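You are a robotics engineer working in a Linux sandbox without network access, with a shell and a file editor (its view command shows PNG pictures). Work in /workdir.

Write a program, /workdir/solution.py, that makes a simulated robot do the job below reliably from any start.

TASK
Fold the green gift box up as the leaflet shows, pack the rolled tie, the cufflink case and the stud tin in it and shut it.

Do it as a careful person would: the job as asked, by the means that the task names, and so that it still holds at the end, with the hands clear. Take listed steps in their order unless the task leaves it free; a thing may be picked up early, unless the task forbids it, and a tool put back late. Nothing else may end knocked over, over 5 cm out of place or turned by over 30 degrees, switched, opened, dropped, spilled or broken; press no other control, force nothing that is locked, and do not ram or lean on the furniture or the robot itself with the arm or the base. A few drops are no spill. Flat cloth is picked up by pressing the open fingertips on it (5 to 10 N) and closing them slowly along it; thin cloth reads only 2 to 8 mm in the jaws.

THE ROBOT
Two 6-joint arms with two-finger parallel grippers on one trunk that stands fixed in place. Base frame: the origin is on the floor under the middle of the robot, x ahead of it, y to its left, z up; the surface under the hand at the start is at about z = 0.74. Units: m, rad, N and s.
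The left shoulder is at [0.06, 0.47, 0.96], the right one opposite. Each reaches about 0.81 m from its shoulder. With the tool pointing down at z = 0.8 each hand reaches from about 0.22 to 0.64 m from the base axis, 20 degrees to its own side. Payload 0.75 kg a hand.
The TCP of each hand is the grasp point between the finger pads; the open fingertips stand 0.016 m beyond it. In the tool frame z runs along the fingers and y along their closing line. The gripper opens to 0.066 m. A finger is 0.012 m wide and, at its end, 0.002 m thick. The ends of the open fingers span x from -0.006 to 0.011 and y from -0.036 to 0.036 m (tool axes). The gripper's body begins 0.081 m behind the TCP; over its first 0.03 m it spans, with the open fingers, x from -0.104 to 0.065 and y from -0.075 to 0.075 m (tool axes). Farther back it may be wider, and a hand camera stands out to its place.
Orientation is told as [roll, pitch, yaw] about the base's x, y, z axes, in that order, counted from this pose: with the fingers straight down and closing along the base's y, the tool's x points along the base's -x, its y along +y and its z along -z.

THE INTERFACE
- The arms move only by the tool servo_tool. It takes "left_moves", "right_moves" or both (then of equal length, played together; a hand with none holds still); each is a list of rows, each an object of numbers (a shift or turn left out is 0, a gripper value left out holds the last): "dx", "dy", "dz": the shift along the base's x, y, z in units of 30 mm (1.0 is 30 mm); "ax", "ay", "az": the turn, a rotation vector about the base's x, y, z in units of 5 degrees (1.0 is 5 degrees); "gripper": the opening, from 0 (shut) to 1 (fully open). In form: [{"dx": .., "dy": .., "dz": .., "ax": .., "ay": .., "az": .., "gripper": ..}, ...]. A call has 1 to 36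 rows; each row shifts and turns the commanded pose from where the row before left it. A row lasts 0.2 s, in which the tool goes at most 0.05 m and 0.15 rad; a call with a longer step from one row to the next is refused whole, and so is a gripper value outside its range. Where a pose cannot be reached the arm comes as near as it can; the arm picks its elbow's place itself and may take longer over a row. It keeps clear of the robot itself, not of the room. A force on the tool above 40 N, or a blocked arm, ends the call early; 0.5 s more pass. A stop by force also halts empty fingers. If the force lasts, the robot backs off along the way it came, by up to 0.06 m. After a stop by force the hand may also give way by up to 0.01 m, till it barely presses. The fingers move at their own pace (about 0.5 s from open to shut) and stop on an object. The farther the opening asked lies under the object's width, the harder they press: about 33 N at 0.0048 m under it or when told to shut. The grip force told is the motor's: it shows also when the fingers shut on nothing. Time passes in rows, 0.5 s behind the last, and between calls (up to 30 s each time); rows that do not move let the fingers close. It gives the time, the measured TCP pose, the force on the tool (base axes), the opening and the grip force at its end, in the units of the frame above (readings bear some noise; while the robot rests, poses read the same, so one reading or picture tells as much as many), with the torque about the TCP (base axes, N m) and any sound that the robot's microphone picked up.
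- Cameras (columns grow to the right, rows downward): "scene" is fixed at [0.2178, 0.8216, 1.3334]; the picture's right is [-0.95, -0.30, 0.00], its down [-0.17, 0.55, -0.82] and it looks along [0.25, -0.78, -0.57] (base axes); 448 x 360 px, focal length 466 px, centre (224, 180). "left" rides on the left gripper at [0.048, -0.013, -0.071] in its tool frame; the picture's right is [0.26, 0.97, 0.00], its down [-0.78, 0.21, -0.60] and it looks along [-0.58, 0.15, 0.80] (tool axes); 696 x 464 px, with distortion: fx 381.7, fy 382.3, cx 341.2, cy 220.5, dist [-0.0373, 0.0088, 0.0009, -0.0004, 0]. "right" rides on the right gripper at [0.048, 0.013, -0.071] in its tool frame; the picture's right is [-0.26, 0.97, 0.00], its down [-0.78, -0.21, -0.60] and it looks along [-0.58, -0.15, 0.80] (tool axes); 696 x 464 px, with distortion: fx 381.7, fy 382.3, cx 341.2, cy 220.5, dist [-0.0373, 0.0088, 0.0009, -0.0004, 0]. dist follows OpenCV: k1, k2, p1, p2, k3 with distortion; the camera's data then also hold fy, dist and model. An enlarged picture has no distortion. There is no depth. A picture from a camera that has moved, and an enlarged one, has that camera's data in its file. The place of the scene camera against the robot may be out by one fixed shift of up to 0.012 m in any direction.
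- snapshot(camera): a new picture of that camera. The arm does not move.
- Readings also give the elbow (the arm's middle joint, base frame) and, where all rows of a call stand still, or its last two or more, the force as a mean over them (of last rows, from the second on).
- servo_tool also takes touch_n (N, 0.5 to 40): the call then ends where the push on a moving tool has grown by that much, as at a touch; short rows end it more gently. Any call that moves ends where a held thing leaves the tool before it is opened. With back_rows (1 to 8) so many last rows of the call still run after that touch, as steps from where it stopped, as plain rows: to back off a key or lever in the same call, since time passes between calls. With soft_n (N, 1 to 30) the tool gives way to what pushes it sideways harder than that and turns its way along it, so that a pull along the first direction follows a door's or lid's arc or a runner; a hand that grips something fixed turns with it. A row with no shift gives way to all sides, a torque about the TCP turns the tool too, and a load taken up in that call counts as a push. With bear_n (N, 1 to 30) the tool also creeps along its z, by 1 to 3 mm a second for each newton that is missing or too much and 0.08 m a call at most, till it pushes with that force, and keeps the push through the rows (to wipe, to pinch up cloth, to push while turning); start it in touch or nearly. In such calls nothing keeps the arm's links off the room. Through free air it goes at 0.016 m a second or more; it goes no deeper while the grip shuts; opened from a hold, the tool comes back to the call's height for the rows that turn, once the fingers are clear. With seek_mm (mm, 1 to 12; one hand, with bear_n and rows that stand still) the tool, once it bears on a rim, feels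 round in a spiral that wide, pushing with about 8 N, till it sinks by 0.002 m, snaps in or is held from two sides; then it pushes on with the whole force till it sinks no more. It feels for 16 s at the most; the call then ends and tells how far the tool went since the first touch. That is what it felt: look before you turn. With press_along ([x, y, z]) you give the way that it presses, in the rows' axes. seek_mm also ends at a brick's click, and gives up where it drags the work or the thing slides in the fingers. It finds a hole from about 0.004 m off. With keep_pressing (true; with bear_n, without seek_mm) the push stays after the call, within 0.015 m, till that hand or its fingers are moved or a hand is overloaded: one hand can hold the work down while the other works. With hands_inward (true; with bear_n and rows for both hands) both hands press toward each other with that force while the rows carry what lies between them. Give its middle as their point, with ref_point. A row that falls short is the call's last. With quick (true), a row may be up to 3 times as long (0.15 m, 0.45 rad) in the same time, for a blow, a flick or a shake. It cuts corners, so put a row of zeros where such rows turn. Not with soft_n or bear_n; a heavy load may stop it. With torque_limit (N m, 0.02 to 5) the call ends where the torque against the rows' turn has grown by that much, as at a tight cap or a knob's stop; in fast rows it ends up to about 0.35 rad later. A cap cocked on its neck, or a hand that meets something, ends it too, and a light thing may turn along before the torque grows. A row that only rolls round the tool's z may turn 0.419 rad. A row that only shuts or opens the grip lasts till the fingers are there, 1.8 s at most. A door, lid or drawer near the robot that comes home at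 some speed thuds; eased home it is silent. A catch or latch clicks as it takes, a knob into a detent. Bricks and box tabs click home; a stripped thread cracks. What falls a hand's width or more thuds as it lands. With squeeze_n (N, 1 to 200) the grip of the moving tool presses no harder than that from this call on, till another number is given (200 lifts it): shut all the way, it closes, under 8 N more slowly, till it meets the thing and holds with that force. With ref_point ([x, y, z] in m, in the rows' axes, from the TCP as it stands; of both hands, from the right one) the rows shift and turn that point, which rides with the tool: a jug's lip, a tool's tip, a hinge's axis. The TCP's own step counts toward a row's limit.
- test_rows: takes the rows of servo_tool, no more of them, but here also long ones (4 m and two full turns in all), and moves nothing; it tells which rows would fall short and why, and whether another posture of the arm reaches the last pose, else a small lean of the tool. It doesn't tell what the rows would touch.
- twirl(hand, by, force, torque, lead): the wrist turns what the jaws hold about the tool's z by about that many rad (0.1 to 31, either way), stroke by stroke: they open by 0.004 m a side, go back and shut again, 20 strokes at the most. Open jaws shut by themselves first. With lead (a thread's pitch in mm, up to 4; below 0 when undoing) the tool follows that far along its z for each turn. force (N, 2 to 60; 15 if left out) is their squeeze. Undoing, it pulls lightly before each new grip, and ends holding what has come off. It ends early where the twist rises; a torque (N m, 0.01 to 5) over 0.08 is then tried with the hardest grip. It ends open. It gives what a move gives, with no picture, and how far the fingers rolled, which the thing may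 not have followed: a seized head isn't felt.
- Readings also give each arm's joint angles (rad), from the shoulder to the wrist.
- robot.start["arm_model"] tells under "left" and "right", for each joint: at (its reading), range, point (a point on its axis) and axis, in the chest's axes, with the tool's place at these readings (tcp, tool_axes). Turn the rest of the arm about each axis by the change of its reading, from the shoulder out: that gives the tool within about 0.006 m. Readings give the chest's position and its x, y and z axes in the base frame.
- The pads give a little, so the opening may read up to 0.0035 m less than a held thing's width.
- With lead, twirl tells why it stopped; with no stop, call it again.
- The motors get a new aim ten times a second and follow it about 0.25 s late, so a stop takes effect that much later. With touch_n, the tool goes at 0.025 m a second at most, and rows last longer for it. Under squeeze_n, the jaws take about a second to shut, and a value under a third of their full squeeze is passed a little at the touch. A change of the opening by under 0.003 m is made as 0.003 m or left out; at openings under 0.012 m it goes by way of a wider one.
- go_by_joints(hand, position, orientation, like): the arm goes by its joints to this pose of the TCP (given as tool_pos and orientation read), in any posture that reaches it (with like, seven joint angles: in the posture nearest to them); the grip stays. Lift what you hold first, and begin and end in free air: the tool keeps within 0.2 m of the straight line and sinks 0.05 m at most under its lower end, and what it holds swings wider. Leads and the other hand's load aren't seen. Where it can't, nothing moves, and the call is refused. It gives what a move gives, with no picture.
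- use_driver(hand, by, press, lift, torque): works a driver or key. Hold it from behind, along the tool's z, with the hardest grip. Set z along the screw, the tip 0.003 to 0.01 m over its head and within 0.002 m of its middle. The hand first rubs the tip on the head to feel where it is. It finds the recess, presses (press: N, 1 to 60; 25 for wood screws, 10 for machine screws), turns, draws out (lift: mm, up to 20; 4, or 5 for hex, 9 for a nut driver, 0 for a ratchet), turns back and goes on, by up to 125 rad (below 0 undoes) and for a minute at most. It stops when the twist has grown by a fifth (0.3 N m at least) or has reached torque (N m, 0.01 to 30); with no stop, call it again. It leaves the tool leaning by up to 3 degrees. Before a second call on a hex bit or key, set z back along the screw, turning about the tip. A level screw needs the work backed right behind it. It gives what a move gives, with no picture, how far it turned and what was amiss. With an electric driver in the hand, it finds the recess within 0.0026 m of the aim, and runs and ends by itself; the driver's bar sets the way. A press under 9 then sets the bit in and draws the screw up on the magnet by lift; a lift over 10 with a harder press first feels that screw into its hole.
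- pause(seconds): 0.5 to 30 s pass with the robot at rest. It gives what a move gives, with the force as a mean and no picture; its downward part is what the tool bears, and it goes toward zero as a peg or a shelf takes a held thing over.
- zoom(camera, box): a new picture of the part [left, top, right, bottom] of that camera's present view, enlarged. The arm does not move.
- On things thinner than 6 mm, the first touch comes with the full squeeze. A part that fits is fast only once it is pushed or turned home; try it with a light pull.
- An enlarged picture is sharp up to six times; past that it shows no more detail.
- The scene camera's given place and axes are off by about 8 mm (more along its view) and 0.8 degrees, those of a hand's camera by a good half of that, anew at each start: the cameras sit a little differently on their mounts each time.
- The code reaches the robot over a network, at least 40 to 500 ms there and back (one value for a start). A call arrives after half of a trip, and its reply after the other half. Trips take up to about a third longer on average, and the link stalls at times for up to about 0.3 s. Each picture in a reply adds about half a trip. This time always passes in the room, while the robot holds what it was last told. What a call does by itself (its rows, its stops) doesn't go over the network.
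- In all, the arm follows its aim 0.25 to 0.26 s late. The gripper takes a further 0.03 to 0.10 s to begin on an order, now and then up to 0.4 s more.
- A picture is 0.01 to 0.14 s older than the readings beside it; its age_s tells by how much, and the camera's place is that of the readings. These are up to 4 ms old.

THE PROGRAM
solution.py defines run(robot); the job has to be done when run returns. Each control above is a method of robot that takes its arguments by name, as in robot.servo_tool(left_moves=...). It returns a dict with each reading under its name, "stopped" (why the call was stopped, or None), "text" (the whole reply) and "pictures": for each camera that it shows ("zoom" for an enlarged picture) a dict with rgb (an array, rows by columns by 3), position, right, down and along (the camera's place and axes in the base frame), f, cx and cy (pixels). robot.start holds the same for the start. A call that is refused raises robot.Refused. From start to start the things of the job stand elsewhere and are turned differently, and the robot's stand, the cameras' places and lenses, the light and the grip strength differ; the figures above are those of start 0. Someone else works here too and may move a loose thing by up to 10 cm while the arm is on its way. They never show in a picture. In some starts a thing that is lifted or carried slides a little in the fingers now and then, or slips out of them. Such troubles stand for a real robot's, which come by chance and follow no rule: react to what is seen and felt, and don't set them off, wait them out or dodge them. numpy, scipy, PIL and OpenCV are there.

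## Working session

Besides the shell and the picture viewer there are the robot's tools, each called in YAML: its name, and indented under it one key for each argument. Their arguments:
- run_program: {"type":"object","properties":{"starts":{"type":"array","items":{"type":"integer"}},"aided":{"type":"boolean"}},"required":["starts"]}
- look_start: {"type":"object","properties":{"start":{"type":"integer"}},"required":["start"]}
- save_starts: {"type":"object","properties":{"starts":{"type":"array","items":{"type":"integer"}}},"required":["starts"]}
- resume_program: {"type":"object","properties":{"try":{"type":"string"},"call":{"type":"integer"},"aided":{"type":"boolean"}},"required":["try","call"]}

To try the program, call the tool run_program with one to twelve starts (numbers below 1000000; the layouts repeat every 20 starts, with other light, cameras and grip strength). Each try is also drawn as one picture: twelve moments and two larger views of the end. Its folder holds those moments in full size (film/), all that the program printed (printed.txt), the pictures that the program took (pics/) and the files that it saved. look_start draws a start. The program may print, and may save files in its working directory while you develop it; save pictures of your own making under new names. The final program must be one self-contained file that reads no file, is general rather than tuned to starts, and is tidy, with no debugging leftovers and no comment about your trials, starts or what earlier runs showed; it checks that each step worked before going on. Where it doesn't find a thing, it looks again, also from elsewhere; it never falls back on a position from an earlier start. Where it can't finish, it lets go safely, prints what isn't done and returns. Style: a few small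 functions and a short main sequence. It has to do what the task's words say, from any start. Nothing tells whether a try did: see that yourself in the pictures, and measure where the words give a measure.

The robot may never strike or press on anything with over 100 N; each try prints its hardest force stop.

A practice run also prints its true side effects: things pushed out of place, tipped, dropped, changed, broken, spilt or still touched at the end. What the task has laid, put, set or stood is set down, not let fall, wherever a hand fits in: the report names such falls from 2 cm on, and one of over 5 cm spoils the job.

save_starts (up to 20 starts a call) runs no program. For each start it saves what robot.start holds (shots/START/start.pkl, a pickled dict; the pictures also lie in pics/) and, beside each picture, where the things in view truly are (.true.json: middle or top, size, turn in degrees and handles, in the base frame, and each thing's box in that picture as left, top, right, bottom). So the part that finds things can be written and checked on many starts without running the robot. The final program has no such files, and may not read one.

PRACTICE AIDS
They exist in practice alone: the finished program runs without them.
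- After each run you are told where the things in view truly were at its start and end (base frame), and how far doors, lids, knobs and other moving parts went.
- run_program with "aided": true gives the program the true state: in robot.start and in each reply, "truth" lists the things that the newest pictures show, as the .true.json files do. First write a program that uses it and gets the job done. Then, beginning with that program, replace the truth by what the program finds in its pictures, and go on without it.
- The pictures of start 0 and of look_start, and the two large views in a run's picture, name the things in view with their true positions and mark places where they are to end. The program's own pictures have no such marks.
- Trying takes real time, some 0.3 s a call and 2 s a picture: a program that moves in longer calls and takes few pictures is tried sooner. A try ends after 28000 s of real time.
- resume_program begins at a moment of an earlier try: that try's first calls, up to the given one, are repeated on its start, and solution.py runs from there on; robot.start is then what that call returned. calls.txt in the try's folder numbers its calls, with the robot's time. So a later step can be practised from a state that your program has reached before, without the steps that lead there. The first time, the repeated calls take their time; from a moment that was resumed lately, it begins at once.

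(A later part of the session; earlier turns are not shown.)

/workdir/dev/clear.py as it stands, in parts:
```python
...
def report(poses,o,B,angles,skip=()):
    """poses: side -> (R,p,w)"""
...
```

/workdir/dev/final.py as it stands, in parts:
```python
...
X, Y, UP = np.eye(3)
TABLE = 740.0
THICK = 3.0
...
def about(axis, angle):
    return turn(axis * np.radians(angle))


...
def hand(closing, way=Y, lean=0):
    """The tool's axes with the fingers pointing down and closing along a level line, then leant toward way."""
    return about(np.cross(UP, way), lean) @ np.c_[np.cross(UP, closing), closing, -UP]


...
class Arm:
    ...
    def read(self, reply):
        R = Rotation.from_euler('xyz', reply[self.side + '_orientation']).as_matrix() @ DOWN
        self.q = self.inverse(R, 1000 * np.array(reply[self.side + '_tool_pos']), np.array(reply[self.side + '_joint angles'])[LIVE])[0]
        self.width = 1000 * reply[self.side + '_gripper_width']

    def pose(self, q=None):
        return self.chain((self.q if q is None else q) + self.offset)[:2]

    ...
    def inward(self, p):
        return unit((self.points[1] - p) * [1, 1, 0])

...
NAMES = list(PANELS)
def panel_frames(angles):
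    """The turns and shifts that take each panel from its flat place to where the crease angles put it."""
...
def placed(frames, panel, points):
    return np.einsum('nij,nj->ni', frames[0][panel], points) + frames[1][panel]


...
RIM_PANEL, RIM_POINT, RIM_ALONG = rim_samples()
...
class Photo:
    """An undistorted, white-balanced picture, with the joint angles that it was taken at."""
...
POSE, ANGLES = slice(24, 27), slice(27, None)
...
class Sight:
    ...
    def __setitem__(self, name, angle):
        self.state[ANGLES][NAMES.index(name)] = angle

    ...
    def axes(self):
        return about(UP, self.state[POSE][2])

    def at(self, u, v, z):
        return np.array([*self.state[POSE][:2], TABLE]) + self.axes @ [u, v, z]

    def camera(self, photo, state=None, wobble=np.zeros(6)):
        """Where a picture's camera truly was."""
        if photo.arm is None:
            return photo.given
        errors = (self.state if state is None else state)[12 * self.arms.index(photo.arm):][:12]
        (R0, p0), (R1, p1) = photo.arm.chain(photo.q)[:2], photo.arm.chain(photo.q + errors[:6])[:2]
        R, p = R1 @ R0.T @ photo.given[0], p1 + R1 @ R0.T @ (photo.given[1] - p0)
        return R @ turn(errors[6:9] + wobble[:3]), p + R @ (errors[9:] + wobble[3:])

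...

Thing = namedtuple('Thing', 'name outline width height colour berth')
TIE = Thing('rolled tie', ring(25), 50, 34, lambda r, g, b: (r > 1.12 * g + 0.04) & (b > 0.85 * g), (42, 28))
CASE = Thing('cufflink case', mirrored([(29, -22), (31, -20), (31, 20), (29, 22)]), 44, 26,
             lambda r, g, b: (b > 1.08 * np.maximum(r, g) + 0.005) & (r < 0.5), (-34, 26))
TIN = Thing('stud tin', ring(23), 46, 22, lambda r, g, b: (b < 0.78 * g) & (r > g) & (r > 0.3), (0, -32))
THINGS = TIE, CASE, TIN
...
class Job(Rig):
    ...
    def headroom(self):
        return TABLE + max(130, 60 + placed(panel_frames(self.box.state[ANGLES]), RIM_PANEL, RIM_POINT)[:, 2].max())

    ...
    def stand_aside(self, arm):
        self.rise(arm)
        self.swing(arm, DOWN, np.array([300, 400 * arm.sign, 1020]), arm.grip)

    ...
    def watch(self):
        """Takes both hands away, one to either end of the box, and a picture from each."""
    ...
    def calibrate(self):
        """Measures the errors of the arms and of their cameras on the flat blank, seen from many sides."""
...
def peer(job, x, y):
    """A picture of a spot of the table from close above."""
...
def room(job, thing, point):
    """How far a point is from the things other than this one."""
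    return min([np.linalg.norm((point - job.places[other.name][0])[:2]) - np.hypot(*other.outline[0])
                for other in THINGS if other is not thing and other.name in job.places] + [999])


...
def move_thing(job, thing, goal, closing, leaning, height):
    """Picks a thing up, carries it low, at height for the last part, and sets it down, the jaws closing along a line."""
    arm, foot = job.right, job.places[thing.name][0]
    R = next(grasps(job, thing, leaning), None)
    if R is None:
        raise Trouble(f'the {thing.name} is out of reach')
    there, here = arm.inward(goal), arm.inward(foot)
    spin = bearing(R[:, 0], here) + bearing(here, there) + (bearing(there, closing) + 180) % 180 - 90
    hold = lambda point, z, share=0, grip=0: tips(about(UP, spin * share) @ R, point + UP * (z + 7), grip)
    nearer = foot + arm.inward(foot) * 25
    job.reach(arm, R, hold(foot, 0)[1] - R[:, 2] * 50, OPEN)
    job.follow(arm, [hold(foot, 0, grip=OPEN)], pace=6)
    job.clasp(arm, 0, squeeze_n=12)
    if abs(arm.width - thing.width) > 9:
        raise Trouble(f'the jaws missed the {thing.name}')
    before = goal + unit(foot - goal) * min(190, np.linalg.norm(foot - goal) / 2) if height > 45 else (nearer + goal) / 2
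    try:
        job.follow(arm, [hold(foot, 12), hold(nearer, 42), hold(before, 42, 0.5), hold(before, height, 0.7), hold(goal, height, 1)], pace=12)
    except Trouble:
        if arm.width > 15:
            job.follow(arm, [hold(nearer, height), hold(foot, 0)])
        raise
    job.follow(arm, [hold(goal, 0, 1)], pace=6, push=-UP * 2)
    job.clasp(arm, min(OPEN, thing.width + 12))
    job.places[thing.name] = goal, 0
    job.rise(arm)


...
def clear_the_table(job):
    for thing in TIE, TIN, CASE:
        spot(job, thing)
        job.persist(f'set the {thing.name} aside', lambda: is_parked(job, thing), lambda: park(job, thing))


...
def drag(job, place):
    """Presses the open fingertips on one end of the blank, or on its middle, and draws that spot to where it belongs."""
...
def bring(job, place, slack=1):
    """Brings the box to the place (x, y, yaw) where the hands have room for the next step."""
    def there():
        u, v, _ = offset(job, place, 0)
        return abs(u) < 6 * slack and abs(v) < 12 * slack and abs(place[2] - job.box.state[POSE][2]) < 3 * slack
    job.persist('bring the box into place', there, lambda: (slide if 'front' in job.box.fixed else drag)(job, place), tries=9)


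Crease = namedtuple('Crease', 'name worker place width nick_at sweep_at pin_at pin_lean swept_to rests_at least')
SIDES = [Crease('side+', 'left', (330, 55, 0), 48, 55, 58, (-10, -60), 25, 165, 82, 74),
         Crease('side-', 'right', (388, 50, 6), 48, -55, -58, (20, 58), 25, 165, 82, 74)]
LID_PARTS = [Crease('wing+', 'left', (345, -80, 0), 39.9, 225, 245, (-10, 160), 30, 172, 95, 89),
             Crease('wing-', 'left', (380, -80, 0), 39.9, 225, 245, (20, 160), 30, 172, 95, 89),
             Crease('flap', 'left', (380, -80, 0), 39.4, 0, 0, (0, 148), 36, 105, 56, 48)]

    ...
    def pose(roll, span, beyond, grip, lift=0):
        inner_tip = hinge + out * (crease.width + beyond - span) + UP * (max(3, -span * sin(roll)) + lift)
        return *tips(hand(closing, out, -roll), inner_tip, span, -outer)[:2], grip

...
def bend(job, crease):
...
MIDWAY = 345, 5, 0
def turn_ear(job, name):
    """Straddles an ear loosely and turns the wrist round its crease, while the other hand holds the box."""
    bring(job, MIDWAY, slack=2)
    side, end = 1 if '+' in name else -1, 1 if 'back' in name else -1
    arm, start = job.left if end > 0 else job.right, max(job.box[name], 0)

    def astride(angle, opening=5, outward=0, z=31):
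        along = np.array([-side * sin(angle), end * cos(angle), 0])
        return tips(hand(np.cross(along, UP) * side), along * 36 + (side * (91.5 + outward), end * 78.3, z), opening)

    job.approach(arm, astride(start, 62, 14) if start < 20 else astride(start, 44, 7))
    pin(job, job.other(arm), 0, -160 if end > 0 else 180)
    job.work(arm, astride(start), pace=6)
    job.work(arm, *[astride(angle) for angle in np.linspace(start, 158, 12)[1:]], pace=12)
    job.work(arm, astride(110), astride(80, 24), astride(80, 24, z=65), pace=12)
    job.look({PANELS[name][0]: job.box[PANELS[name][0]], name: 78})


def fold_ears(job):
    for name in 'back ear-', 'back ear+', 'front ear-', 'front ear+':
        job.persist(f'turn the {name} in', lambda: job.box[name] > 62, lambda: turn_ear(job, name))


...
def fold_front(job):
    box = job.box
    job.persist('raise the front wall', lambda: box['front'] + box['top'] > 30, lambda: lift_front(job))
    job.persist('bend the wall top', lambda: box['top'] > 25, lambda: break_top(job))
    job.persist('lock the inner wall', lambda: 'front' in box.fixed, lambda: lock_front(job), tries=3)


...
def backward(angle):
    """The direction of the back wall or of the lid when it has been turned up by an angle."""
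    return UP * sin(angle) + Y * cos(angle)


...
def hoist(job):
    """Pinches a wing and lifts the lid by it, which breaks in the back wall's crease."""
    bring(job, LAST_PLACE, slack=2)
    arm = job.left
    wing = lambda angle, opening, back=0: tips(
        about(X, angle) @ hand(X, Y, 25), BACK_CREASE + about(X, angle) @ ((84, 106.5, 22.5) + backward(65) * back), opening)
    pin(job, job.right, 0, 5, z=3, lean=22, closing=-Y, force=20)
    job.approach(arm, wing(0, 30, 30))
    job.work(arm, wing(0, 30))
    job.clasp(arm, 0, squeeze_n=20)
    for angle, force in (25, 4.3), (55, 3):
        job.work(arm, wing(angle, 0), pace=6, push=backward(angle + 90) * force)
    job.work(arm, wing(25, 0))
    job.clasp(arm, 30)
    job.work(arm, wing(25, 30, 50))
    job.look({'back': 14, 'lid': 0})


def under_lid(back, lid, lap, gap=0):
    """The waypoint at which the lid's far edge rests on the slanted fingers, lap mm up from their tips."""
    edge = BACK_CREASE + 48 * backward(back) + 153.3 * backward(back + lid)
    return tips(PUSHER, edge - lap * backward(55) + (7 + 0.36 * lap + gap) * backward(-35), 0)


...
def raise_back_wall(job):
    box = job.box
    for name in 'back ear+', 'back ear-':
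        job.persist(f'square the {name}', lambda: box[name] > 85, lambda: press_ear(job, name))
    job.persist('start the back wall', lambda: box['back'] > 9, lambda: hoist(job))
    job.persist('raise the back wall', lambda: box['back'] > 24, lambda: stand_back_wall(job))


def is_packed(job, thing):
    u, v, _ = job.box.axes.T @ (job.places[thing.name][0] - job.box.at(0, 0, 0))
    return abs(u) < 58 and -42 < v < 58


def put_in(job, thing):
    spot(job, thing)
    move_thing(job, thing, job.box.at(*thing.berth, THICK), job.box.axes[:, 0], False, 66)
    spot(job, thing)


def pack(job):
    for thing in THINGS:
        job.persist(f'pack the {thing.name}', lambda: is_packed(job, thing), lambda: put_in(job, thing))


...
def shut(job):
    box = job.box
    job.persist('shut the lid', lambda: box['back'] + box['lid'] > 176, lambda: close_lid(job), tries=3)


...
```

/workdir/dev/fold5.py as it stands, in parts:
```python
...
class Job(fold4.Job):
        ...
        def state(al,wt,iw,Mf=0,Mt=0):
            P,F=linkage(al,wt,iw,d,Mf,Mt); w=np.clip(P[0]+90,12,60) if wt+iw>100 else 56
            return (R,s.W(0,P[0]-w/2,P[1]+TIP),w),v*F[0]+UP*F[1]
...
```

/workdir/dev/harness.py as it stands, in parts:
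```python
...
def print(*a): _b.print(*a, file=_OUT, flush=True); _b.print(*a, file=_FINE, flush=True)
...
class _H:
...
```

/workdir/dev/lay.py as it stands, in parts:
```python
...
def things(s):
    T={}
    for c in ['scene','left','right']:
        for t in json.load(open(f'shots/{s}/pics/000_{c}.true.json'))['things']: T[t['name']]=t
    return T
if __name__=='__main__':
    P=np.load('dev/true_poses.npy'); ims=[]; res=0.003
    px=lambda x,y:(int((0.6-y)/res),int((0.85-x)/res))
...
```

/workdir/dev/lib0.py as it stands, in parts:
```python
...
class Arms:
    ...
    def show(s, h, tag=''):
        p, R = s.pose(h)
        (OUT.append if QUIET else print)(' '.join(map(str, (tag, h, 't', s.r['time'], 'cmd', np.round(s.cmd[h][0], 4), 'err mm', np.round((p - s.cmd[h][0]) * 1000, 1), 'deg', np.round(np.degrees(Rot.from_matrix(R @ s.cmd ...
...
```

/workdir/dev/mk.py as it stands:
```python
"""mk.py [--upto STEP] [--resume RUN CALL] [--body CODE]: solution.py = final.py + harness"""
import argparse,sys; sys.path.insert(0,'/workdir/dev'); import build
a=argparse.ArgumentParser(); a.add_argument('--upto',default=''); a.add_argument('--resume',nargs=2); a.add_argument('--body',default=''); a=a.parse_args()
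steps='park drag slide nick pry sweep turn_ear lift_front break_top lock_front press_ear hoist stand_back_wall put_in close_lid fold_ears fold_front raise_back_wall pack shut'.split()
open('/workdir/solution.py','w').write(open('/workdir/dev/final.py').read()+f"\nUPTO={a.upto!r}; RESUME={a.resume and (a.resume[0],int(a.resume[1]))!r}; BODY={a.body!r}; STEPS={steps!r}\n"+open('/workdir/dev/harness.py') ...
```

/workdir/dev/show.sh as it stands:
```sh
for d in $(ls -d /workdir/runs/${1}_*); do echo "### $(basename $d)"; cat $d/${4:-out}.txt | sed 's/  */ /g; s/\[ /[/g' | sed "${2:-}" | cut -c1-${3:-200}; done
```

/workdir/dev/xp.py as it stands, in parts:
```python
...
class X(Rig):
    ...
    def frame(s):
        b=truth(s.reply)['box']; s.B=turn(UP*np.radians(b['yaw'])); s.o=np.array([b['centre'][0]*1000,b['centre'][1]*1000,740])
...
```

run_program:
  starts: [3,6,12]
  aided: true

```text
start 3: the program ran to its end; ended at 9 s after 3 calls; force stops 0; side effects: none; picture: runs/067_start3/film.png
truly, at the start (base frame, m): green gift box middle [0.305, 0.193, 0.741], turned 1.0 degrees; rolled tie middle [0.569, -0.054, 0.757], turned -89.0 degrees; green gift box inside top [0.305, 0.195, 0.743], turned 1.0 degrees; cufflink case middle [0.326, -0.167, 0.753], turned 67.0 degrees; stud tin middle [0.325, -0.07, 0.751], turned 80.0 degrees; box leaflet middle [0.602, 0.266, 0.873], turned -87.0 degrees; green gift box right back ear middle [0.419, 0.3, 0.741], turned to 0.0 degrees (shut 90.0, open 0.0); green gift box right lid wing middle [0.408, 0.404, 0.741], turned to 0.0 degrees (shut 90.0, open 0.0); green gift box right side middle [0.421, 0.194, 0.741], turned to 0.0 degrees (shut 90.0, open 0.0); green gift box back wall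 middle [0.304, 0.299, 0.741], turned to -0.0 degrees (shut 90.0, open 0.0); green gift box lid middle [0.302, 0.399, 0.741], turned to 0.0 degrees (shut 90.0, open 0.0); green gift box right front ear middle [0.422, 0.087, 0.741], turned to -0.0 degrees (shut 90.0, open 0.0); green gift box lid flap middle [0.301, 0.495, 0.741], turned to 0.0 degrees (shut 90.0, open 0.0); green gift box front wall middle [0.306, 0.087, 0.741], turned to -0.0 degrees (shut 90.0, open 0.0); green gift box left back ear middle [0.188, 0.297, 0.741], turned to 0.0 degrees (shut 90.0, open 0.0); green gift box inner wall middle [0.307, 0.033, 0.741], turned to 0.0 degrees (shut 90.0, open 0.0)
truly, at the end (base frame, m): green gift box middle [0.305, 0.193, 0.741], turned 1.0 degrees; rolled tie middle [0.569, -0.054, 0.757], turned -89.0 degrees; green gift box inside top [0.305, 0.195, 0.743], turned 1.0 degrees; cufflink case middle [0.326, -0.167, 0.753], turned 67.0 degrees; stud tin middle [0.325, -0.07, 0.751], turned 80.0 degrees; green gift box lid middle [0.302, 0.399, 0.741], turned to 0.0 degrees (shut 90.0, open 0.0); green gift box back wall middle [0.304, 0.299, 0.741], turned to -0.0 degrees (shut 90.0, open 0.0); green gift box left lid wing middle [0.197, 0.401, 0.741], turned to 0.0 degrees (shut 90.0, open 0.0); green gift box left back ear middle [0.188, 0.297, 0.741], turned to 0.0 degrees (shut 90.0, open 0.0); green gift box lid flap middle [0.301, 0.495, 0.741], turned to 0.0 degrees (shut 90.0, open 0.0); green gift box right lid wing middle [0.408, 0.404, 0.741], turned to 0.0 degrees (shut 90.0, open 0.0); green gift box right back ear middle [0.419, 0.3, 0.741], turned to 0.0 degrees (shut 90.0, open 0.0); green gift box left side middle [0.189, 0.192, 0.741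], turned to 0.0 degrees (shut 90.0, open 0.0); green gift box right side middle [0.421, 0.194, 0.741], turned to 0.0 degrees (shut 90.0, open 0.0); box leaflet middle [0.602, 0.266, 0.873], turned -87.0 degrees; green gift box front wall middle [0.306, 0.087, 0.741], turned to -0.0 degrees (shut 90.0, open 0.0)
truly, parts that move: green gift box right back ear turns from 90 (shut) to 0 (open) degrees: 0 at the start, 0 to 0 on the way, 0 at the end; green gift box right lid wing turns from 90 (shut) to 0 (open) degrees: 0 at the start, 0 to 0 on the way, 0 at the end; green gift box right side turns from 90 (shut) to 0 (open) degrees: 0 at the start, 0 to 0 on the way, 0 at the end; green gift box back wall turns from 90 (shut) to 0 (open) degrees: -0 at the start, -0 to -0 on the way, -0 at the end; green gift box lid turns from 90 (shut) to 0 (open) degrees: 0 at the start, 0 to 0 on the way, 0 at the end; green gift box right front ear turns from 90 (shut) to 0 (open) degrees: -0 at the start, -0 to -0 on the way, -0 at the end; green gift box lid flap turns from 90 (shut) to 0 (open) degrees: 0 at the start, 0 to 0 on the way, 0 at the end; green gift box front wall turns from 90 (shut) to 0 (open) degrees: -0 at the start, -0 to -0 on the way, -0 at the end

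start 6: the program ran to its end; ended at 10 s after 3 calls; force stops 0; side effects: none; picture: runs/067_start6/film.png
truly, at the start (base frame, m): green gift box middle [0.473, 0.122, 0.741], turned -1.0 degrees; rolled tie middle [0.324, -0.146, 0.757], turned -1.0 degrees; green gift box inside top [0.473, 0.123, 0.743], turned -1.0 degrees; cufflink case middle [0.642, -0.108, 0.753], turned 80.0 degrees; stud tin middle [0.308, -0.042, 0.751], turned 98.0 degrees; green gift box left side middle [0.357, 0.123, 0.741], turned to 0.0 degrees (shut 90.0, open 0.0); green gift box left back ear middle [0.359, 0.228, 0.741], turned to 0.0 degrees (shut 90.0, open 0.0); green gift box left front ear middle [0.356, 0.016, 0.741], turned to -0.0 degrees (shut 90.0, open 0.0); green gift box back wall middle [0.474, 0.227, 0.741], turned to -0.0 degrees (shut 90.0, open 0.0); green gift box inner wall middle [0.471, -0.038, 0.741], turned to 0.0 degrees (shut 90.0, open 0.0); green gift box front wall middle [0.471, 0.016, 0.741], turned to -0.0 degrees (shut 90.0, open 0.0); green gift box wall top middle [0.471, -0.012, 0.741], turned to -0.0 degrees (shut 90.0, open 0.0); green gift box left lid wing middle [0.37, 0.332, 0.741], turned to 0.0 degrees (shut 90.0, open 0.0); green gift box lid middle [0.476, 0.328, 0.741], turned to 0.0 degrees (shut 90.0, open 0.0); green gift box right side middle [0.588, 0.12, 0.741], turned to 0.0 degrees (shut 90.0, open 0.0); green gift box right back ear middle [0.59, 0.225, 0.741], turned to 0.0 degrees (shut 90.0, open 0.0)
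truly, at the end (base frame, m): green gift box middle [0.473, 0.122, 0.741], turned -1.0 degrees; rolled tie middle [0.324, -0.146, 0.757], turned -1.0 degrees; green gift box inside top [0.473, 0.123, 0.743], turned -1.0 degrees; cufflink case middle [0.642, -0.108, 0.753], turned 80.0 degrees; stud tin middle [0.308, -0.042, 0.751], turned 98.0 degrees; green gift box left lid wing middle [0.37, 0.332, 0.741], turned to 0.0 degrees (shut 90.0, open 0.0); green gift box left back ear middle [0.359, 0.228, 0.741], turned to 0.0 degrees (shut 90.0, open 0.0); green gift box lid middle [0.476, 0.328, 0.741], turned to 0.0 degrees (shut 90.0, open 0.0); green gift box lid flap middle [0.477, 0.424, 0.741], turned to 0.0 degrees (shut 90.0, open 0.0); green gift box back wall middle [0.474, 0.227, 0.741], turned to -0.0 degrees (shut 90.0, open 0.0); green gift box left side middle [0.357, 0.123, 0.741], turned to 0.0 degrees (shut 90.0, open 0.0); green gift box right lid wing middle [0.581, 0.33, 0.741], turned to 0.0 degrees (shut 90.0, open 0.0); green gift box right back ear middle [0.59, 0.225, 0.741], turned to 0.0 degrees (shut 90.0, open 0.0); green gift box left front ear middle [0.356, 0.016, 0.741], turned to -0.0 degrees (shut 90.0, open 0.0)
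truly, parts that move: green gift box left side turns from 90 (shut) to 0 (open) degrees: 0 at the start, 0 to 0 on the way, 0 at the end; green gift box left back ear turns from 90 (shut) to 0 (open) degrees: 0 at the start, 0 to 0 on the way, 0 at the end; green gift box left front ear turns from 90 (shut) to 0 (open) degrees: -0 at the start, -0 to -0 on the way, -0 at the end; green gift box back wall turns from 90 (shut) to 0 (open) degrees: -0 at the start, -0 to -0 on the way, -0 at the end; green gift box inner wall turns from 90 (shut) to 0 (open) degrees: 0 at the start, 0 to 0 on the way, 0 at the end; green gift box front wall turns from 90 (shut) to 0 (open) degrees: -0 at the start, -0 to -0 on the way, -0 at the end; green gift box wall top turns from 90 (shut) to 0 (open) degrees: -0 at the start, -0 to -0 on the way, -0 at the end; green gift box left lid wing turns from 90 (shut) to 0 (open) degrees: 0 at the start, 0 to 0 on the way, 0 at the end

start 12: the program ran to its end; ended at 10 s after 3 calls; force stops 0; side effects: none; picture: runs/067_start12/film.png
truly, at the start (base frame, m): green gift box middle [0.432, 0.249, 0.741], turned -34.0 degrees; rolled tie middle [0.535, -0.144, 0.757], turned 32.0 degrees; green gift box inside top [0.433, 0.25, 0.743], turned -34.0 degrees; cufflink case middle [0.521, 0.031, 0.753], turned -154.0 degrees; stud tin middle [0.383, -0.005, 0.751], turned 47.0 degrees; green gift box back wall middle [0.491, 0.337, 0.741], turned to -0.0 degrees (shut 90.0, open 0.0); green gift box left back ear middle [0.395, 0.401, 0.741], turned to 0.0 degrees (shut 90.0, open 0.0); green gift box lid middle [0.548, 0.42, 0.741], turned to 0.0 degrees (shut 90.0, open 0.0); green gift box left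 side middle [0.336, 0.314, 0.741], turned to 0.0 degrees (shut 90.0, open 0.0); green gift box left lid wing middle [0.462, 0.482, 0.741], turned to 0.0 degrees (shut 90.0, open 0.0); green gift box inner wall middle [0.343, 0.116, 0.741], turned to 0.0 degrees (shut 90.0, open 0.0); green gift box right back ear middle [0.587, 0.272, 0.741], turned to 0.0 degrees (shut 90.0, open 0.0); green gift box right side middle [0.528, 0.184, 0.741], turned to 0.0 degrees (shut 90.0, open 0.0); green gift box right front ear middle [0.468, 0.095, 0.741], turned to -0.0 degrees (shut 90.0, open 0.0); green gift box wall top middle [0.358, 0.139, 0.741], turned to -0.0 degrees (shut 90.0, open 0.0); green gift box right lid wing middle [0.637, 0.363, 0.741], turned to 0.0 degrees (shut 90.0, open 0.0)
truly, at the end (base frame, m): green gift box middle [0.432, 0.249, 0.741], turned -34.0 degrees; rolled tie middle [0.535, -0.144, 0.757], turned 32.0 degrees; green gift box inside top [0.433, 0.25, 0.743], turned -34.0 degrees; cufflink case middle [0.521, 0.031, 0.753], turned -154.0 degrees; stud tin middle [0.383, -0.005, 0.751], turned 47.0 degrees; green gift box left back ear middle [0.395, 0.401, 0.741], turned to 0.0 degrees (shut 90.0, open 0.0); green gift box left side middle [0.336, 0.314, 0.741], turned to 0.0 degrees (shut 90.0, open 0.0); green gift box left lid wing middle [0.462, 0.482, 0.741], turned to 0.0 degrees (shut 90.0, open 0.0); green gift box left front ear middle [0.276, 0.225, 0.741], turned to -0.0 degrees (shut 90.0, open 0.0); green gift box back wall middle [0.491, 0.337, 0.741], turned to -0.0 degrees (shut 90.0, open 0.0); green gift box lid middle [0.548, 0.42, 0.741], turned to 0.0 degrees (shut 90.0, open 0.0); green gift box front wall middle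 [0.373, 0.161, 0.741], turned to -0.0 degrees (shut 90.0, open 0.0); green gift box wall top middle [0.358, 0.139, 0.741], turned to -0.0 degrees (shut 90.0, open 0.0); green gift box inner wall middle [0.343, 0.116, 0.741], turned to 0.0 degrees (shut 90.0, open 0.0); green gift box lid flap middle [0.601, 0.5, 0.741], turned to 0.0 degrees (shut 90.0, open 0.0); green gift box right back ear middle [0.587, 0.272, 0.741], turned to 0.0 degrees (shut 90.0, open 0.0)
truly, parts that move: green gift box back wall turns from 90 (shut) to 0 (open) degrees: -0 at the start, -0 to -0 on the way, -0 at the end; green gift box left back ear turns from 90 (shut) to 0 (open) degrees: 0 at the start, 0 to 0 on the way, 0 at the end; green gift box lid turns from 90 (shut) to 0 (open) degrees: 0 at the start, 0 to 0 on the way, 0 at the end; green gift box left side turns from 90 (shut) to 0 (open) degrees: 0 at the start, 0 to 0 on the way, 0 at the end; green gift box left lid wing turns from 90 (shut) to 0 (open) degrees: 0 at the start, 0 to 0 on the way, 0 at the end; green gift box inner wall turns from 90 (shut) to 0 (open) degrees: 0 at the start, 0 to 0 on the way, 0 at the end; green gift box right back ear turns from 90 (shut) to 0 (open) degrees: 0 at the start, 0 to 0 on the way, 0 at the end; green gift box right side turns from 90 (shut) to 0 (open) degrees: 0 at the start, 0 to 0 on the way, 0 at the end
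```

```bash
cd /workdir; sh dev/show.sh '06[6-8]' '' 260
```

```text
### 067_start12
Traceback (most recent call last):
 File "solution.py", line 1254, in run
 else: _run(_Proxy(robot))
 ~~~~^^^^^^^^^^^^^^^
 File "solution.py", line 1154, in run
 note_things(job, job.calibrate(), least=0.6)
 ~~~~~~~~~~~~~^^
 File "solution.py", line 1216, in g
 before and before(*a, **k); r = f(*a, **k); after and after(r, *a, **k); return r
 ~^^^^^^^^^
 File "solution.py", line 634, in calibrate
 photos.append(self.photo(arm))
 ~~~~~~~~~~^^^^^
 File "solution.py", line 1216, in g
 before and before(*a, **k); r = f(*a, **k); after and after(r, *a, **k); return r
 ~^^^^^^^^^
 File "solution.py", line 591, in photo
 reply = self.robot.snapshot(camera=arm.side)
 File "solution.py", line 1200, in call
 _H.calls += 1; r = getattr(s._r, name)(**k); s._note(r)
 ~~~~~~~^^^
 File "solution.py", line 1190, in _note
 _H.time = r['time']; _H.reply = r
 ~^^^^^^^^
KeyError: 'time'

END t=9 calls 3 wall 11 from 01:15:46 cpu 4 [432. 249. -34.] [('rolled tie', [0.535, -0.144, 0.757]), ('cufflink case', [0.521, 0.031, 0.753]), ('stud tin', [0.383, -0.005, 0.751])]
### 067_start3
Traceback (most recent call last):
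 File "solution.py", line 1254, in run
 else: _run(_Proxy(robot))
 ~~~~^^^^^^^^^^^^^^^
 File "solution.py", line 1154, in run
 note_things(job, job.calibrate(), least=0.6)
 ~~~~~~~~~~~~~^^
 File "solution.py", line 1216, in g
 before and before(*a, **k); r = f(*a, **k); after and after(r, *a, **k); return r
 ~^^^^^^^^^
 File "solution.py", line 634, in calibrate
 photos.append(self.photo(arm))
 ~~~~~~~~~~^^^^^
 File "solution.py", line 1216, in g
 before and before(*a, **k); r = f(*a, **k); after and after(r, *a, **k); return r
 ~^^^^^^^^^
 File "solution.py", line 591, in photo
 reply = self.robot.snapshot(camera=arm.side)
 File "solution.py", line 1200, in call
 _H.calls += 1; r = getattr(s._r, name)(**k); s._note(r)
 ~~~~~~~^^^
 File "solution.py", line 1190, in _note
 _H.time = r['time']; _H.reply = r
 ~^^^^^^^^
KeyError: 'time'

END t=9 calls 3 wall 11 from 01:15:46 cpu 4 [305. 193. 1.] [('rolled tie', [0.569, -0.054, 0.757]), ('cufflink case', [0.326, -0.167, 0.753]), ('stud tin', [0.325, -0.07, 0.751])]
### 067_start6
Traceback (most recent call last):
 File "solution.py", line 1254, in run
 else: _run(_Proxy(robot))
 ~~~~^^^^^^^^^^^^^^^
 File "solution.py", line 1154, in run
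 note_things(job, job.calibrate(), least=0.6)
 ~~~~~~~~~~~~~^^
 File "solution.py", line 1216, in g
 before and before(*a, **k); r = f(*a, **k); after and after(r, *a, **k); return r
 ~^^^^^^^^^
 File "solution.py", line 634, in calibrate
 photos.append(self.photo(arm))
 ~~~~~~~~~~^^^^^
 File "solution.py", line 1216, in g
 before and before(*a, **k); r = f(*a, **k); after and after(r, *a, **k); return r
 ~^^^^^^^^^
 File "solution.py", line 591, in photo
 reply = self.robot.snapshot(camera=arm.side)
 File "solution.py", line 1200, in call
 _H.calls += 1; r = getattr(s._r, name)(**k); s._note(r)
 ~~~~~~~^^^
 File "solution.py", line 1190, in _note
 _H.time = r['time']; _H.reply = r
 ~^^^^^^^^
KeyError: 'time'

END t=10 calls 3 wall 9 from 01:15:46 cpu 4 [473. 122. -1.] [('rolled tie', [0.324, -0.146, 0.757]), ('cufflink case', [0.642, -0.108, 0.753]), ('stud tin', [0.308, -0.042, 0.751])]
```

```bash
cd /workdir; python3 - <<'E'
s=open('dev/src/f_job.py').read()
s=s.replace('''        reply = self.robot.snapshot(camera=arm.side)
        arm.read(reply)
        return Photo(reply['pictures'][arm.side], arm)''','''        return Photo(self.robot.snapshot(camera=arm.side)['pictures'][arm.side], arm)''')
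open('dev/src/f_job.py','w').write(s)
s=open('dev/harness.py').read()
s=s.replace("_H.time = r['time']; _H.reply = r","_H.time = r.get('time', _H.time); _H.reply = r = {**(_H.reply or {}), **r}")
open('dev/harness.py','w').write(s)
E
cat > dev/fake.py <<'E'
"""dry run of solution.py's motions without physics: ideal arms, the estimator is told that all went as expected"""
import sys,os,pickle,json; sys.path.insert(0,'/workdir/dev'); import build, final, clear
from final import *
np.set_printoptions(precision=1,suppress=True,linewidth=190)
from lay import things
os.chdir('/workdir')
class Fake:
    class Refused(Exception): pass
    def __init__(s,n): s.start=pickle.load(open(f'shots/{n}/start.pkl','rb'))
NEAR={}; COUNT=[0,0]
def play(job,arm,joints,grips,loads=None,**k):
    other=job.other(arm); COUNT[0]+=(len(joints)-1)//36+1; COUNT[1]+=len(joints)
    if np.abs(np.diff(np.vstack([arm.goal,joints]),axis=0)).max()>0.3: print('   JUMP',arm.side,np.abs(np.diff(np.vstack([arm.goal,joints]),axis=0)).max(0))
    for q,g in list(zip(joints,grips))[::-2]:
        A={n.replace('front ear','fear').replace('back ear','bear'):job.box[n] for n in NAMES}
        for key,(d,what) in clear.report({arm.side:(*arm.pose(q),g),other.side:(*other.pose(),other.width)},job.box.at(0,0,0),job.box.axes,A).items():
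            if 'card' not in key and d<NEAR.get(key,(25,))[0]: NEAR[key]=(round(d),what)
    arm.q=arm.goal=arm.aim=np.array(joints[-1]); arm.grip=grips[-1]; arm.load=np.zeros(6) if loads is None else loads[-1]; arm.width=max(arm.grip,getattr(job,'holding',0) if arm.grip==0 else 0)
    job.clicks+=1
Job.play=play
def look(job,expected={}):
    job.watch()
    for n,a in expected.items(): job.box[n]=a
    if getattr(job,'going',None): job.box.state[POSE]=job.going; job.going=None
Job.look=look; Job.photo=lambda job,arm:None
def wrap(name):
    f=getattr(final,name)
    def g(job,*a):
        if name in('drag','slide'): job.going=a[0]
        job.holding=a[0].width if name in('park','put_in') else 56 if name=='nick' else 0
        f(job,*a)
        if NEAR or V: print(' ',name,*[getattr(x,'name',x) for x in a],dict(NEAR))
        NEAR.clear()
    setattr(final,name,g)
for n in 'park drag slide nick sweep turn_ear lift_front break_top lock_front press_ear hoist stand_back_wall put_in close_lid'.split(): wrap(n)
def spot(job,t): job.stand_aside(job.left); peer(job,*job.places[t.name][0][:2]); return job.places[t.name]
final.spot=spot
V='-v' in sys.argv; P=np.load('dev/true_poses.npy')
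for n in map(int,[a for a in sys.argv[1:] if a[0]!='-']):
    job=Job(Fake(n)); T={**things(n+20),**things(n)}; job.box.state[POSE]=P[n]*[1000,1000,180/np.pi]; print('start',n)
    for t in THINGS: job.places[t.name]=np.r_[1000*np.array(T.get(t.name,{'centre':[.55,-.2]})['centre'][:2]),TABLE],T.get(t.name,{'yaw':0})['yaw']
    job.box.locate=lambda *a:0; job.box.fit=lambda *a,**k:[1]; final.Photo=lambda *a:None
    here=job.box.state[POSE].copy(); job.box.locate=lambda *a:job.box.state.__setitem__(POSE,here)
    try:
        job.calibrate(); print('  cal',dict(NEAR)); NEAR.clear(); clear_the_table(job); print('  parked',[p[0][:2] for p in job.places.values()])
        if '-p' in sys.argv: drag(job,SIDES[0].place); NEAR.clear(); continue
        for c in SIDES: bend(job,c)
        fold_ears(job); fold_front(job)
        for c in LID_PARTS: bend(job,c)
        raise_back_wall(job); pack(job); shut(job)
    except Trouble as e: print('TROUBLE',e)
    print(COUNT)
E
time python3 dev/fake.py 6 -v
```

```text
start 6
  cal {}
  park rolled tie {}
  park stud tin {}
   JUMP right [0.  0.  0.1 0.3 0.1 0.3]
  park cufflink case {'r-leaf': (-75, np.str_('finger'))}
  parked [array([ 320., -290.]), array([ 560., -290.]), array([ 425., -290.])]
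  drag (330, 55, 0) {'l-leaf': (2, np.str_('finger'))}
  nick side+ {}
  sweep side+ {'hands': (7, 'cam/d405')}
  drag (388, 50, 6) {}
  nick side- {'r-plate': (16, np.str_('rail'))}
  sweep side- {'r-plate': (16, np.str_('rail')), 'hands': (11, 'd405/cam')}
  drag (345, 5, 0) {}
  turn_ear back ear- {'l-plate': (4, np.str_('finger'))}
  turn_ear back ear+ {}
  turn_ear front ear- {'r-plate': (4, np.str_('finger'))}
  turn_ear front ear+ {}
  lift_front {}
  break_top {}
  lock_front {}
  slide (345, -80, 0) {}
  nick wing+ {}
  sweep wing+ {'hands': (1, 'cam/d405')}
  slide (380, -80, 0) {}
  nick wing- {'l-plate': (16, np.str_('rail'))}
  sweep wing- {'l-plate': (16, np.str_('rail')), 'hands': (7, 'rail/d405')}
  nick flap {}
  sweep flap {'hands': (4, 'rail/d405')}
  slide (338, -30, 0) {}
  press_ear back ear+ {}
  press_ear back ear- {'l-plate': (16, np.str_('rail'))}
start the back wall: a pose is out of reach
start the back wall: a pose is out of reach
start the back wall: a pose is out of reach
start the back wall: a pose is out of reach
start the back wall: a pose is out of reach
TROUBLE could not start the back wall
[562, 4632]
real	0m22.686s
user	0m22.850s
sys	0m0.032s
```

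```bash
cd /workdir; python3 - <<'E'
def sub(f,*pairs):
    s=open(f).read()
    for a,b in zip(pairs[::2],pairs[1::2]):
        assert a in s,(f,a); s=s.replace(a,b)
    open(f,'w').write(s)
open('dev/ed.py','w').write('''def sub(f,*pairs):
    f='/workdir/dev/src/'+[x for x in __import__('os').listdir('/workdir/dev/src') if x.startswith(f)][0] if len(f)==1 else f
    s=open(f).read()
    for a,b in zip(pairs[::2],pairs[1::2]):
        assert a in s,(f,a); s=s.replace(a,b)
    open(f,'w').write(s)
''')
import sys; sys.path.insert(0,'dev'); from ed import sub
sub('h',"(-10, -60), 25,","(-10, -60), 32,","(20, 58), 25,","(20, 58), 32,","225, 245, (-10, 160), 30","225, 243, (-10, 155), 36","225, 245, (20, 160), 30","225, 243, (20, 155), 36","(0, 148), 36","(0, 142), 38")
sub('i','''    bring(job, MIDWAY, slack=2)
    side, end = 1 if '+' in name else -1, 1 if 'back' in name else -1
''','''    side, end = 1 if '+' in name else -1, 1 if 'back' in name else -1
    bring(job, MIDWAY if side > 0 else (384, 35, 3), slack=2)
''',"'back ear-', 'back ear+', 'front ear-', 'front ear+':","'back ear-', 'front ear-', 'back ear+', 'front ear+':")
sub('j',"338, -30, 0","338, -25, 0","slack=2","slack=1.5","hand(X, Y, 25)","hand(X, Y, 35)","backward(65)","backward(55)",
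'''    u, v, _ = job.box.axes.T @ (job.places[thing.name][0] - job.box.at(0, 0, 0))
    return abs(u) < 58 and -42 < v < 58
''','''    """Whether a thing stands in the box, clear of the wings' and the flap's way down the walls."""
    foot, yaw = job.places[thing.name]
    u, v, _ = job.box.axes.T @ (foot - job.box.at(0, 0, 0) + [about(UP, yaw) @ (*corner, 0) for corner in thing.outline]).T
    return abs(u).max() < 85 and -67 < v.min() and v.max() < 84
''',"job.box.at(*thing.berth, THICK), job.box.axes[:, 0], False, 66)","job.box.at(*thing.berth, THICK), job.box.axes @ thing.closing, False, 66)")
sub('e',"colour berth'","colour berth closing'","(42, 28))","(-42, 15), Y)","(-34, 26))","(42, 18), Y)","(0, -32))","(-2, -34), X)")
sub('d','''    def camera(self''','''    def rim(self):
        """Points along all the card's edges, in the box's frame."""
        return placed(panel_frames(self.state[ANGLES]), RIM_PANEL, RIM_POINT)

    def camera(self''')
sub('f',"placed(panel_frames(self.box.state[ANGLES]), RIM_PANEL, RIM_POINT)[:, 2].max()","self.box.rim()[:, 2].max()")
sub('g','''    """How far a point is from the things other than this one."""
    return min([np.linalg.norm((point - job.places[other.name][0])[:2]) - np.hypot(*other.outline[0])
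                for other in THINGS if other is not thing and other.name in job.places] + [999])
''','''    """How far a point is from the other things and from the box's walls."""
    rim = job.box.rim()
    walls = rim[rim[:, 2] > 30] - job.box.axes.T @ (point - job.box.at(0, 0, 0))
    return min([np.hypot(*(point - job.places[other.name][0])[:2]) - np.hypot(*other.outline[0])
                for other in THINGS if other is not thing and other.name in job.places] + [np.hypot(*walls.T[:2]).min(initial=999)])
''','''    nearer = foot + arm.inward(foot) * 25
''','''    nearer = foot + here * 15 * leaning
''')
E
time python3 dev/fake.py 6 | grep -v "^start the"; python3 dev/fake.py -p $(seq 0 19) | sed 's/np.str_//g; s/array//g' | grep -v "cal {}"
```

```text
start 6
  cal {}
   JUMP right [0.  0.  0.1 0.2 0.1 0.3]
  park cufflink case {'r-leaf': (-75, np.str_('finger'))}
  parked [array([ 320., -290.]), array([ 560., -290.]), array([ 425., -290.])]
  drag (330, 55, 0) {'l-leaf': (2, np.str_('finger'))}
  nick side- {'r-plate': (16, np.str_('rail'))}
  sweep side- {'r-plate': (16, np.str_('rail'))}
  sweep wing+ {'hands': (11, 'cam/d405')}
  nick wing- {'l-plate': (16, np.str_('rail'))}
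  sweep wing- {'l-plate': (16, np.str_('rail')), 'hands': (18, 'cam/d405')}
  sweep flap {'hands': (14, 'rail/d405')}
  press_ear back ear- {'l-plate': (16, np.str_('rail'))}
[591, 5021]
start 0
  park cufflink case {'r-leaf': (-42, ('d405'))}
  parked [([ 500., -290.]), ([ 395., -290.]), ([ 290., -290.])]
TROUBLE a pose is out of reach
[61, 550]
start 1
  parked [([ 455., -290.]), ([ 560., -290.]), ([ 350., -290.])]
start 2
  parked [([ 410., -290.]), ([ 515., -290.]), ([ 305., -290.])]
start 3
  park rolled tie {'r-leaf': (-87, ('finger'))}
  parked [([ 560., -290.]), ([ 425., -290.]), ([ 320., -290.])]
start 4
  park rolled tie {'r-leaf': (-67, ('finger'))}
  park cufflink case {'r-plate': (19, ('cam'))}
  parked [([ 500., -290.]), ([ 290., -290.]), ([ 395., -290.])]
start 5
  park stud tin {'r-leaf': (13, ('finger'))}
  parked [([ 410., -290.]), ([ 305., -290.]), ([ 515., -290.])]
start 6
   JUMP right [0.  0.  0.1 0.2 0.1 0.3]
  park cufflink case {'r-leaf': (-75, ('finger'))}
  parked [([ 320., -290.]), ([ 560., -290.]), ([ 425., -290.])]
start 7
  parked [([ 545., -290.]), ([ 395., -290.]), ([ 290., -290.])]
   JUMP left [0.  0.1 0.  0.5 0.1 0.5]
start 8
  park stud tin {'r-plate': (19, ('rail'))}
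  parked [([ 440., -290.]), ([ 290., -290.]), ([ 545., -290.])]
start 9
   JUMP right [0.  0.1 0.1 0.6 0.1 0.5]
  park cufflink case {'r-leaf': (-58, ('finger')), 'r-plate': (-6, ('cam'))}
  parked [([ 560., -290.]), ([ 290., -290.]), ([ 395., -290.])]
start 10
  parked [([ 560., -290.]), ([ 305., -290.]), ([ 474., -268.])]
start 11
  parked [([ 515., -290.]), ([ 305., -290.]), ([ 410., -290.])]
start 12
  park rolled tie {'r-leaf': (-69, ('d405'))}
  park cufflink case {'r-leaf': (-3, ('finger')), 'r-plate': (-6, ('cam'))}
  parked [([ 530., -290.]), ([ 290., -290.]), ([ 380., -290.])]
start 13
  park cufflink case {'r-leaf': (-42, ('d405'))}
  parked [([ 290., -290.]), ([ 530., -290.]), ([ 425., -290.])]
start 14
  park stud tin {'r-leaf': (-38, ('finger'))}
  parked [([ 400., -277.]), ([ 305., -290.]), ([ 530., -290.])]
start 15
  park stud tin {'r-leaf': (-89, ('finger'))}
  parked [([ 290., -290.]), ([ 440., -290.]), ([ 560., -290.])]
start 16
  parked [([ 393., -344.]), ([ 305., -290.]), ([ 485., -290.])]
start 17
  park rolled tie {'r-leaf': (-67, ('d405'))}
  parked [([ 515., -290.]), ([ 305., -290.]), ([ 410., -290.])]
start 18
  park stud tin {'r-leaf': (-56, ('d405'))}
  parked [([ 572., -323.]), ([ 317., -360.]), ([ 470., -290.])]
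start 19
  parked [([ 530., -290.]), ([ 411., -302.]), ([ 290., -290.])]
real	0m26.356s
user	0m26.033s
sys	0m0.373s
```

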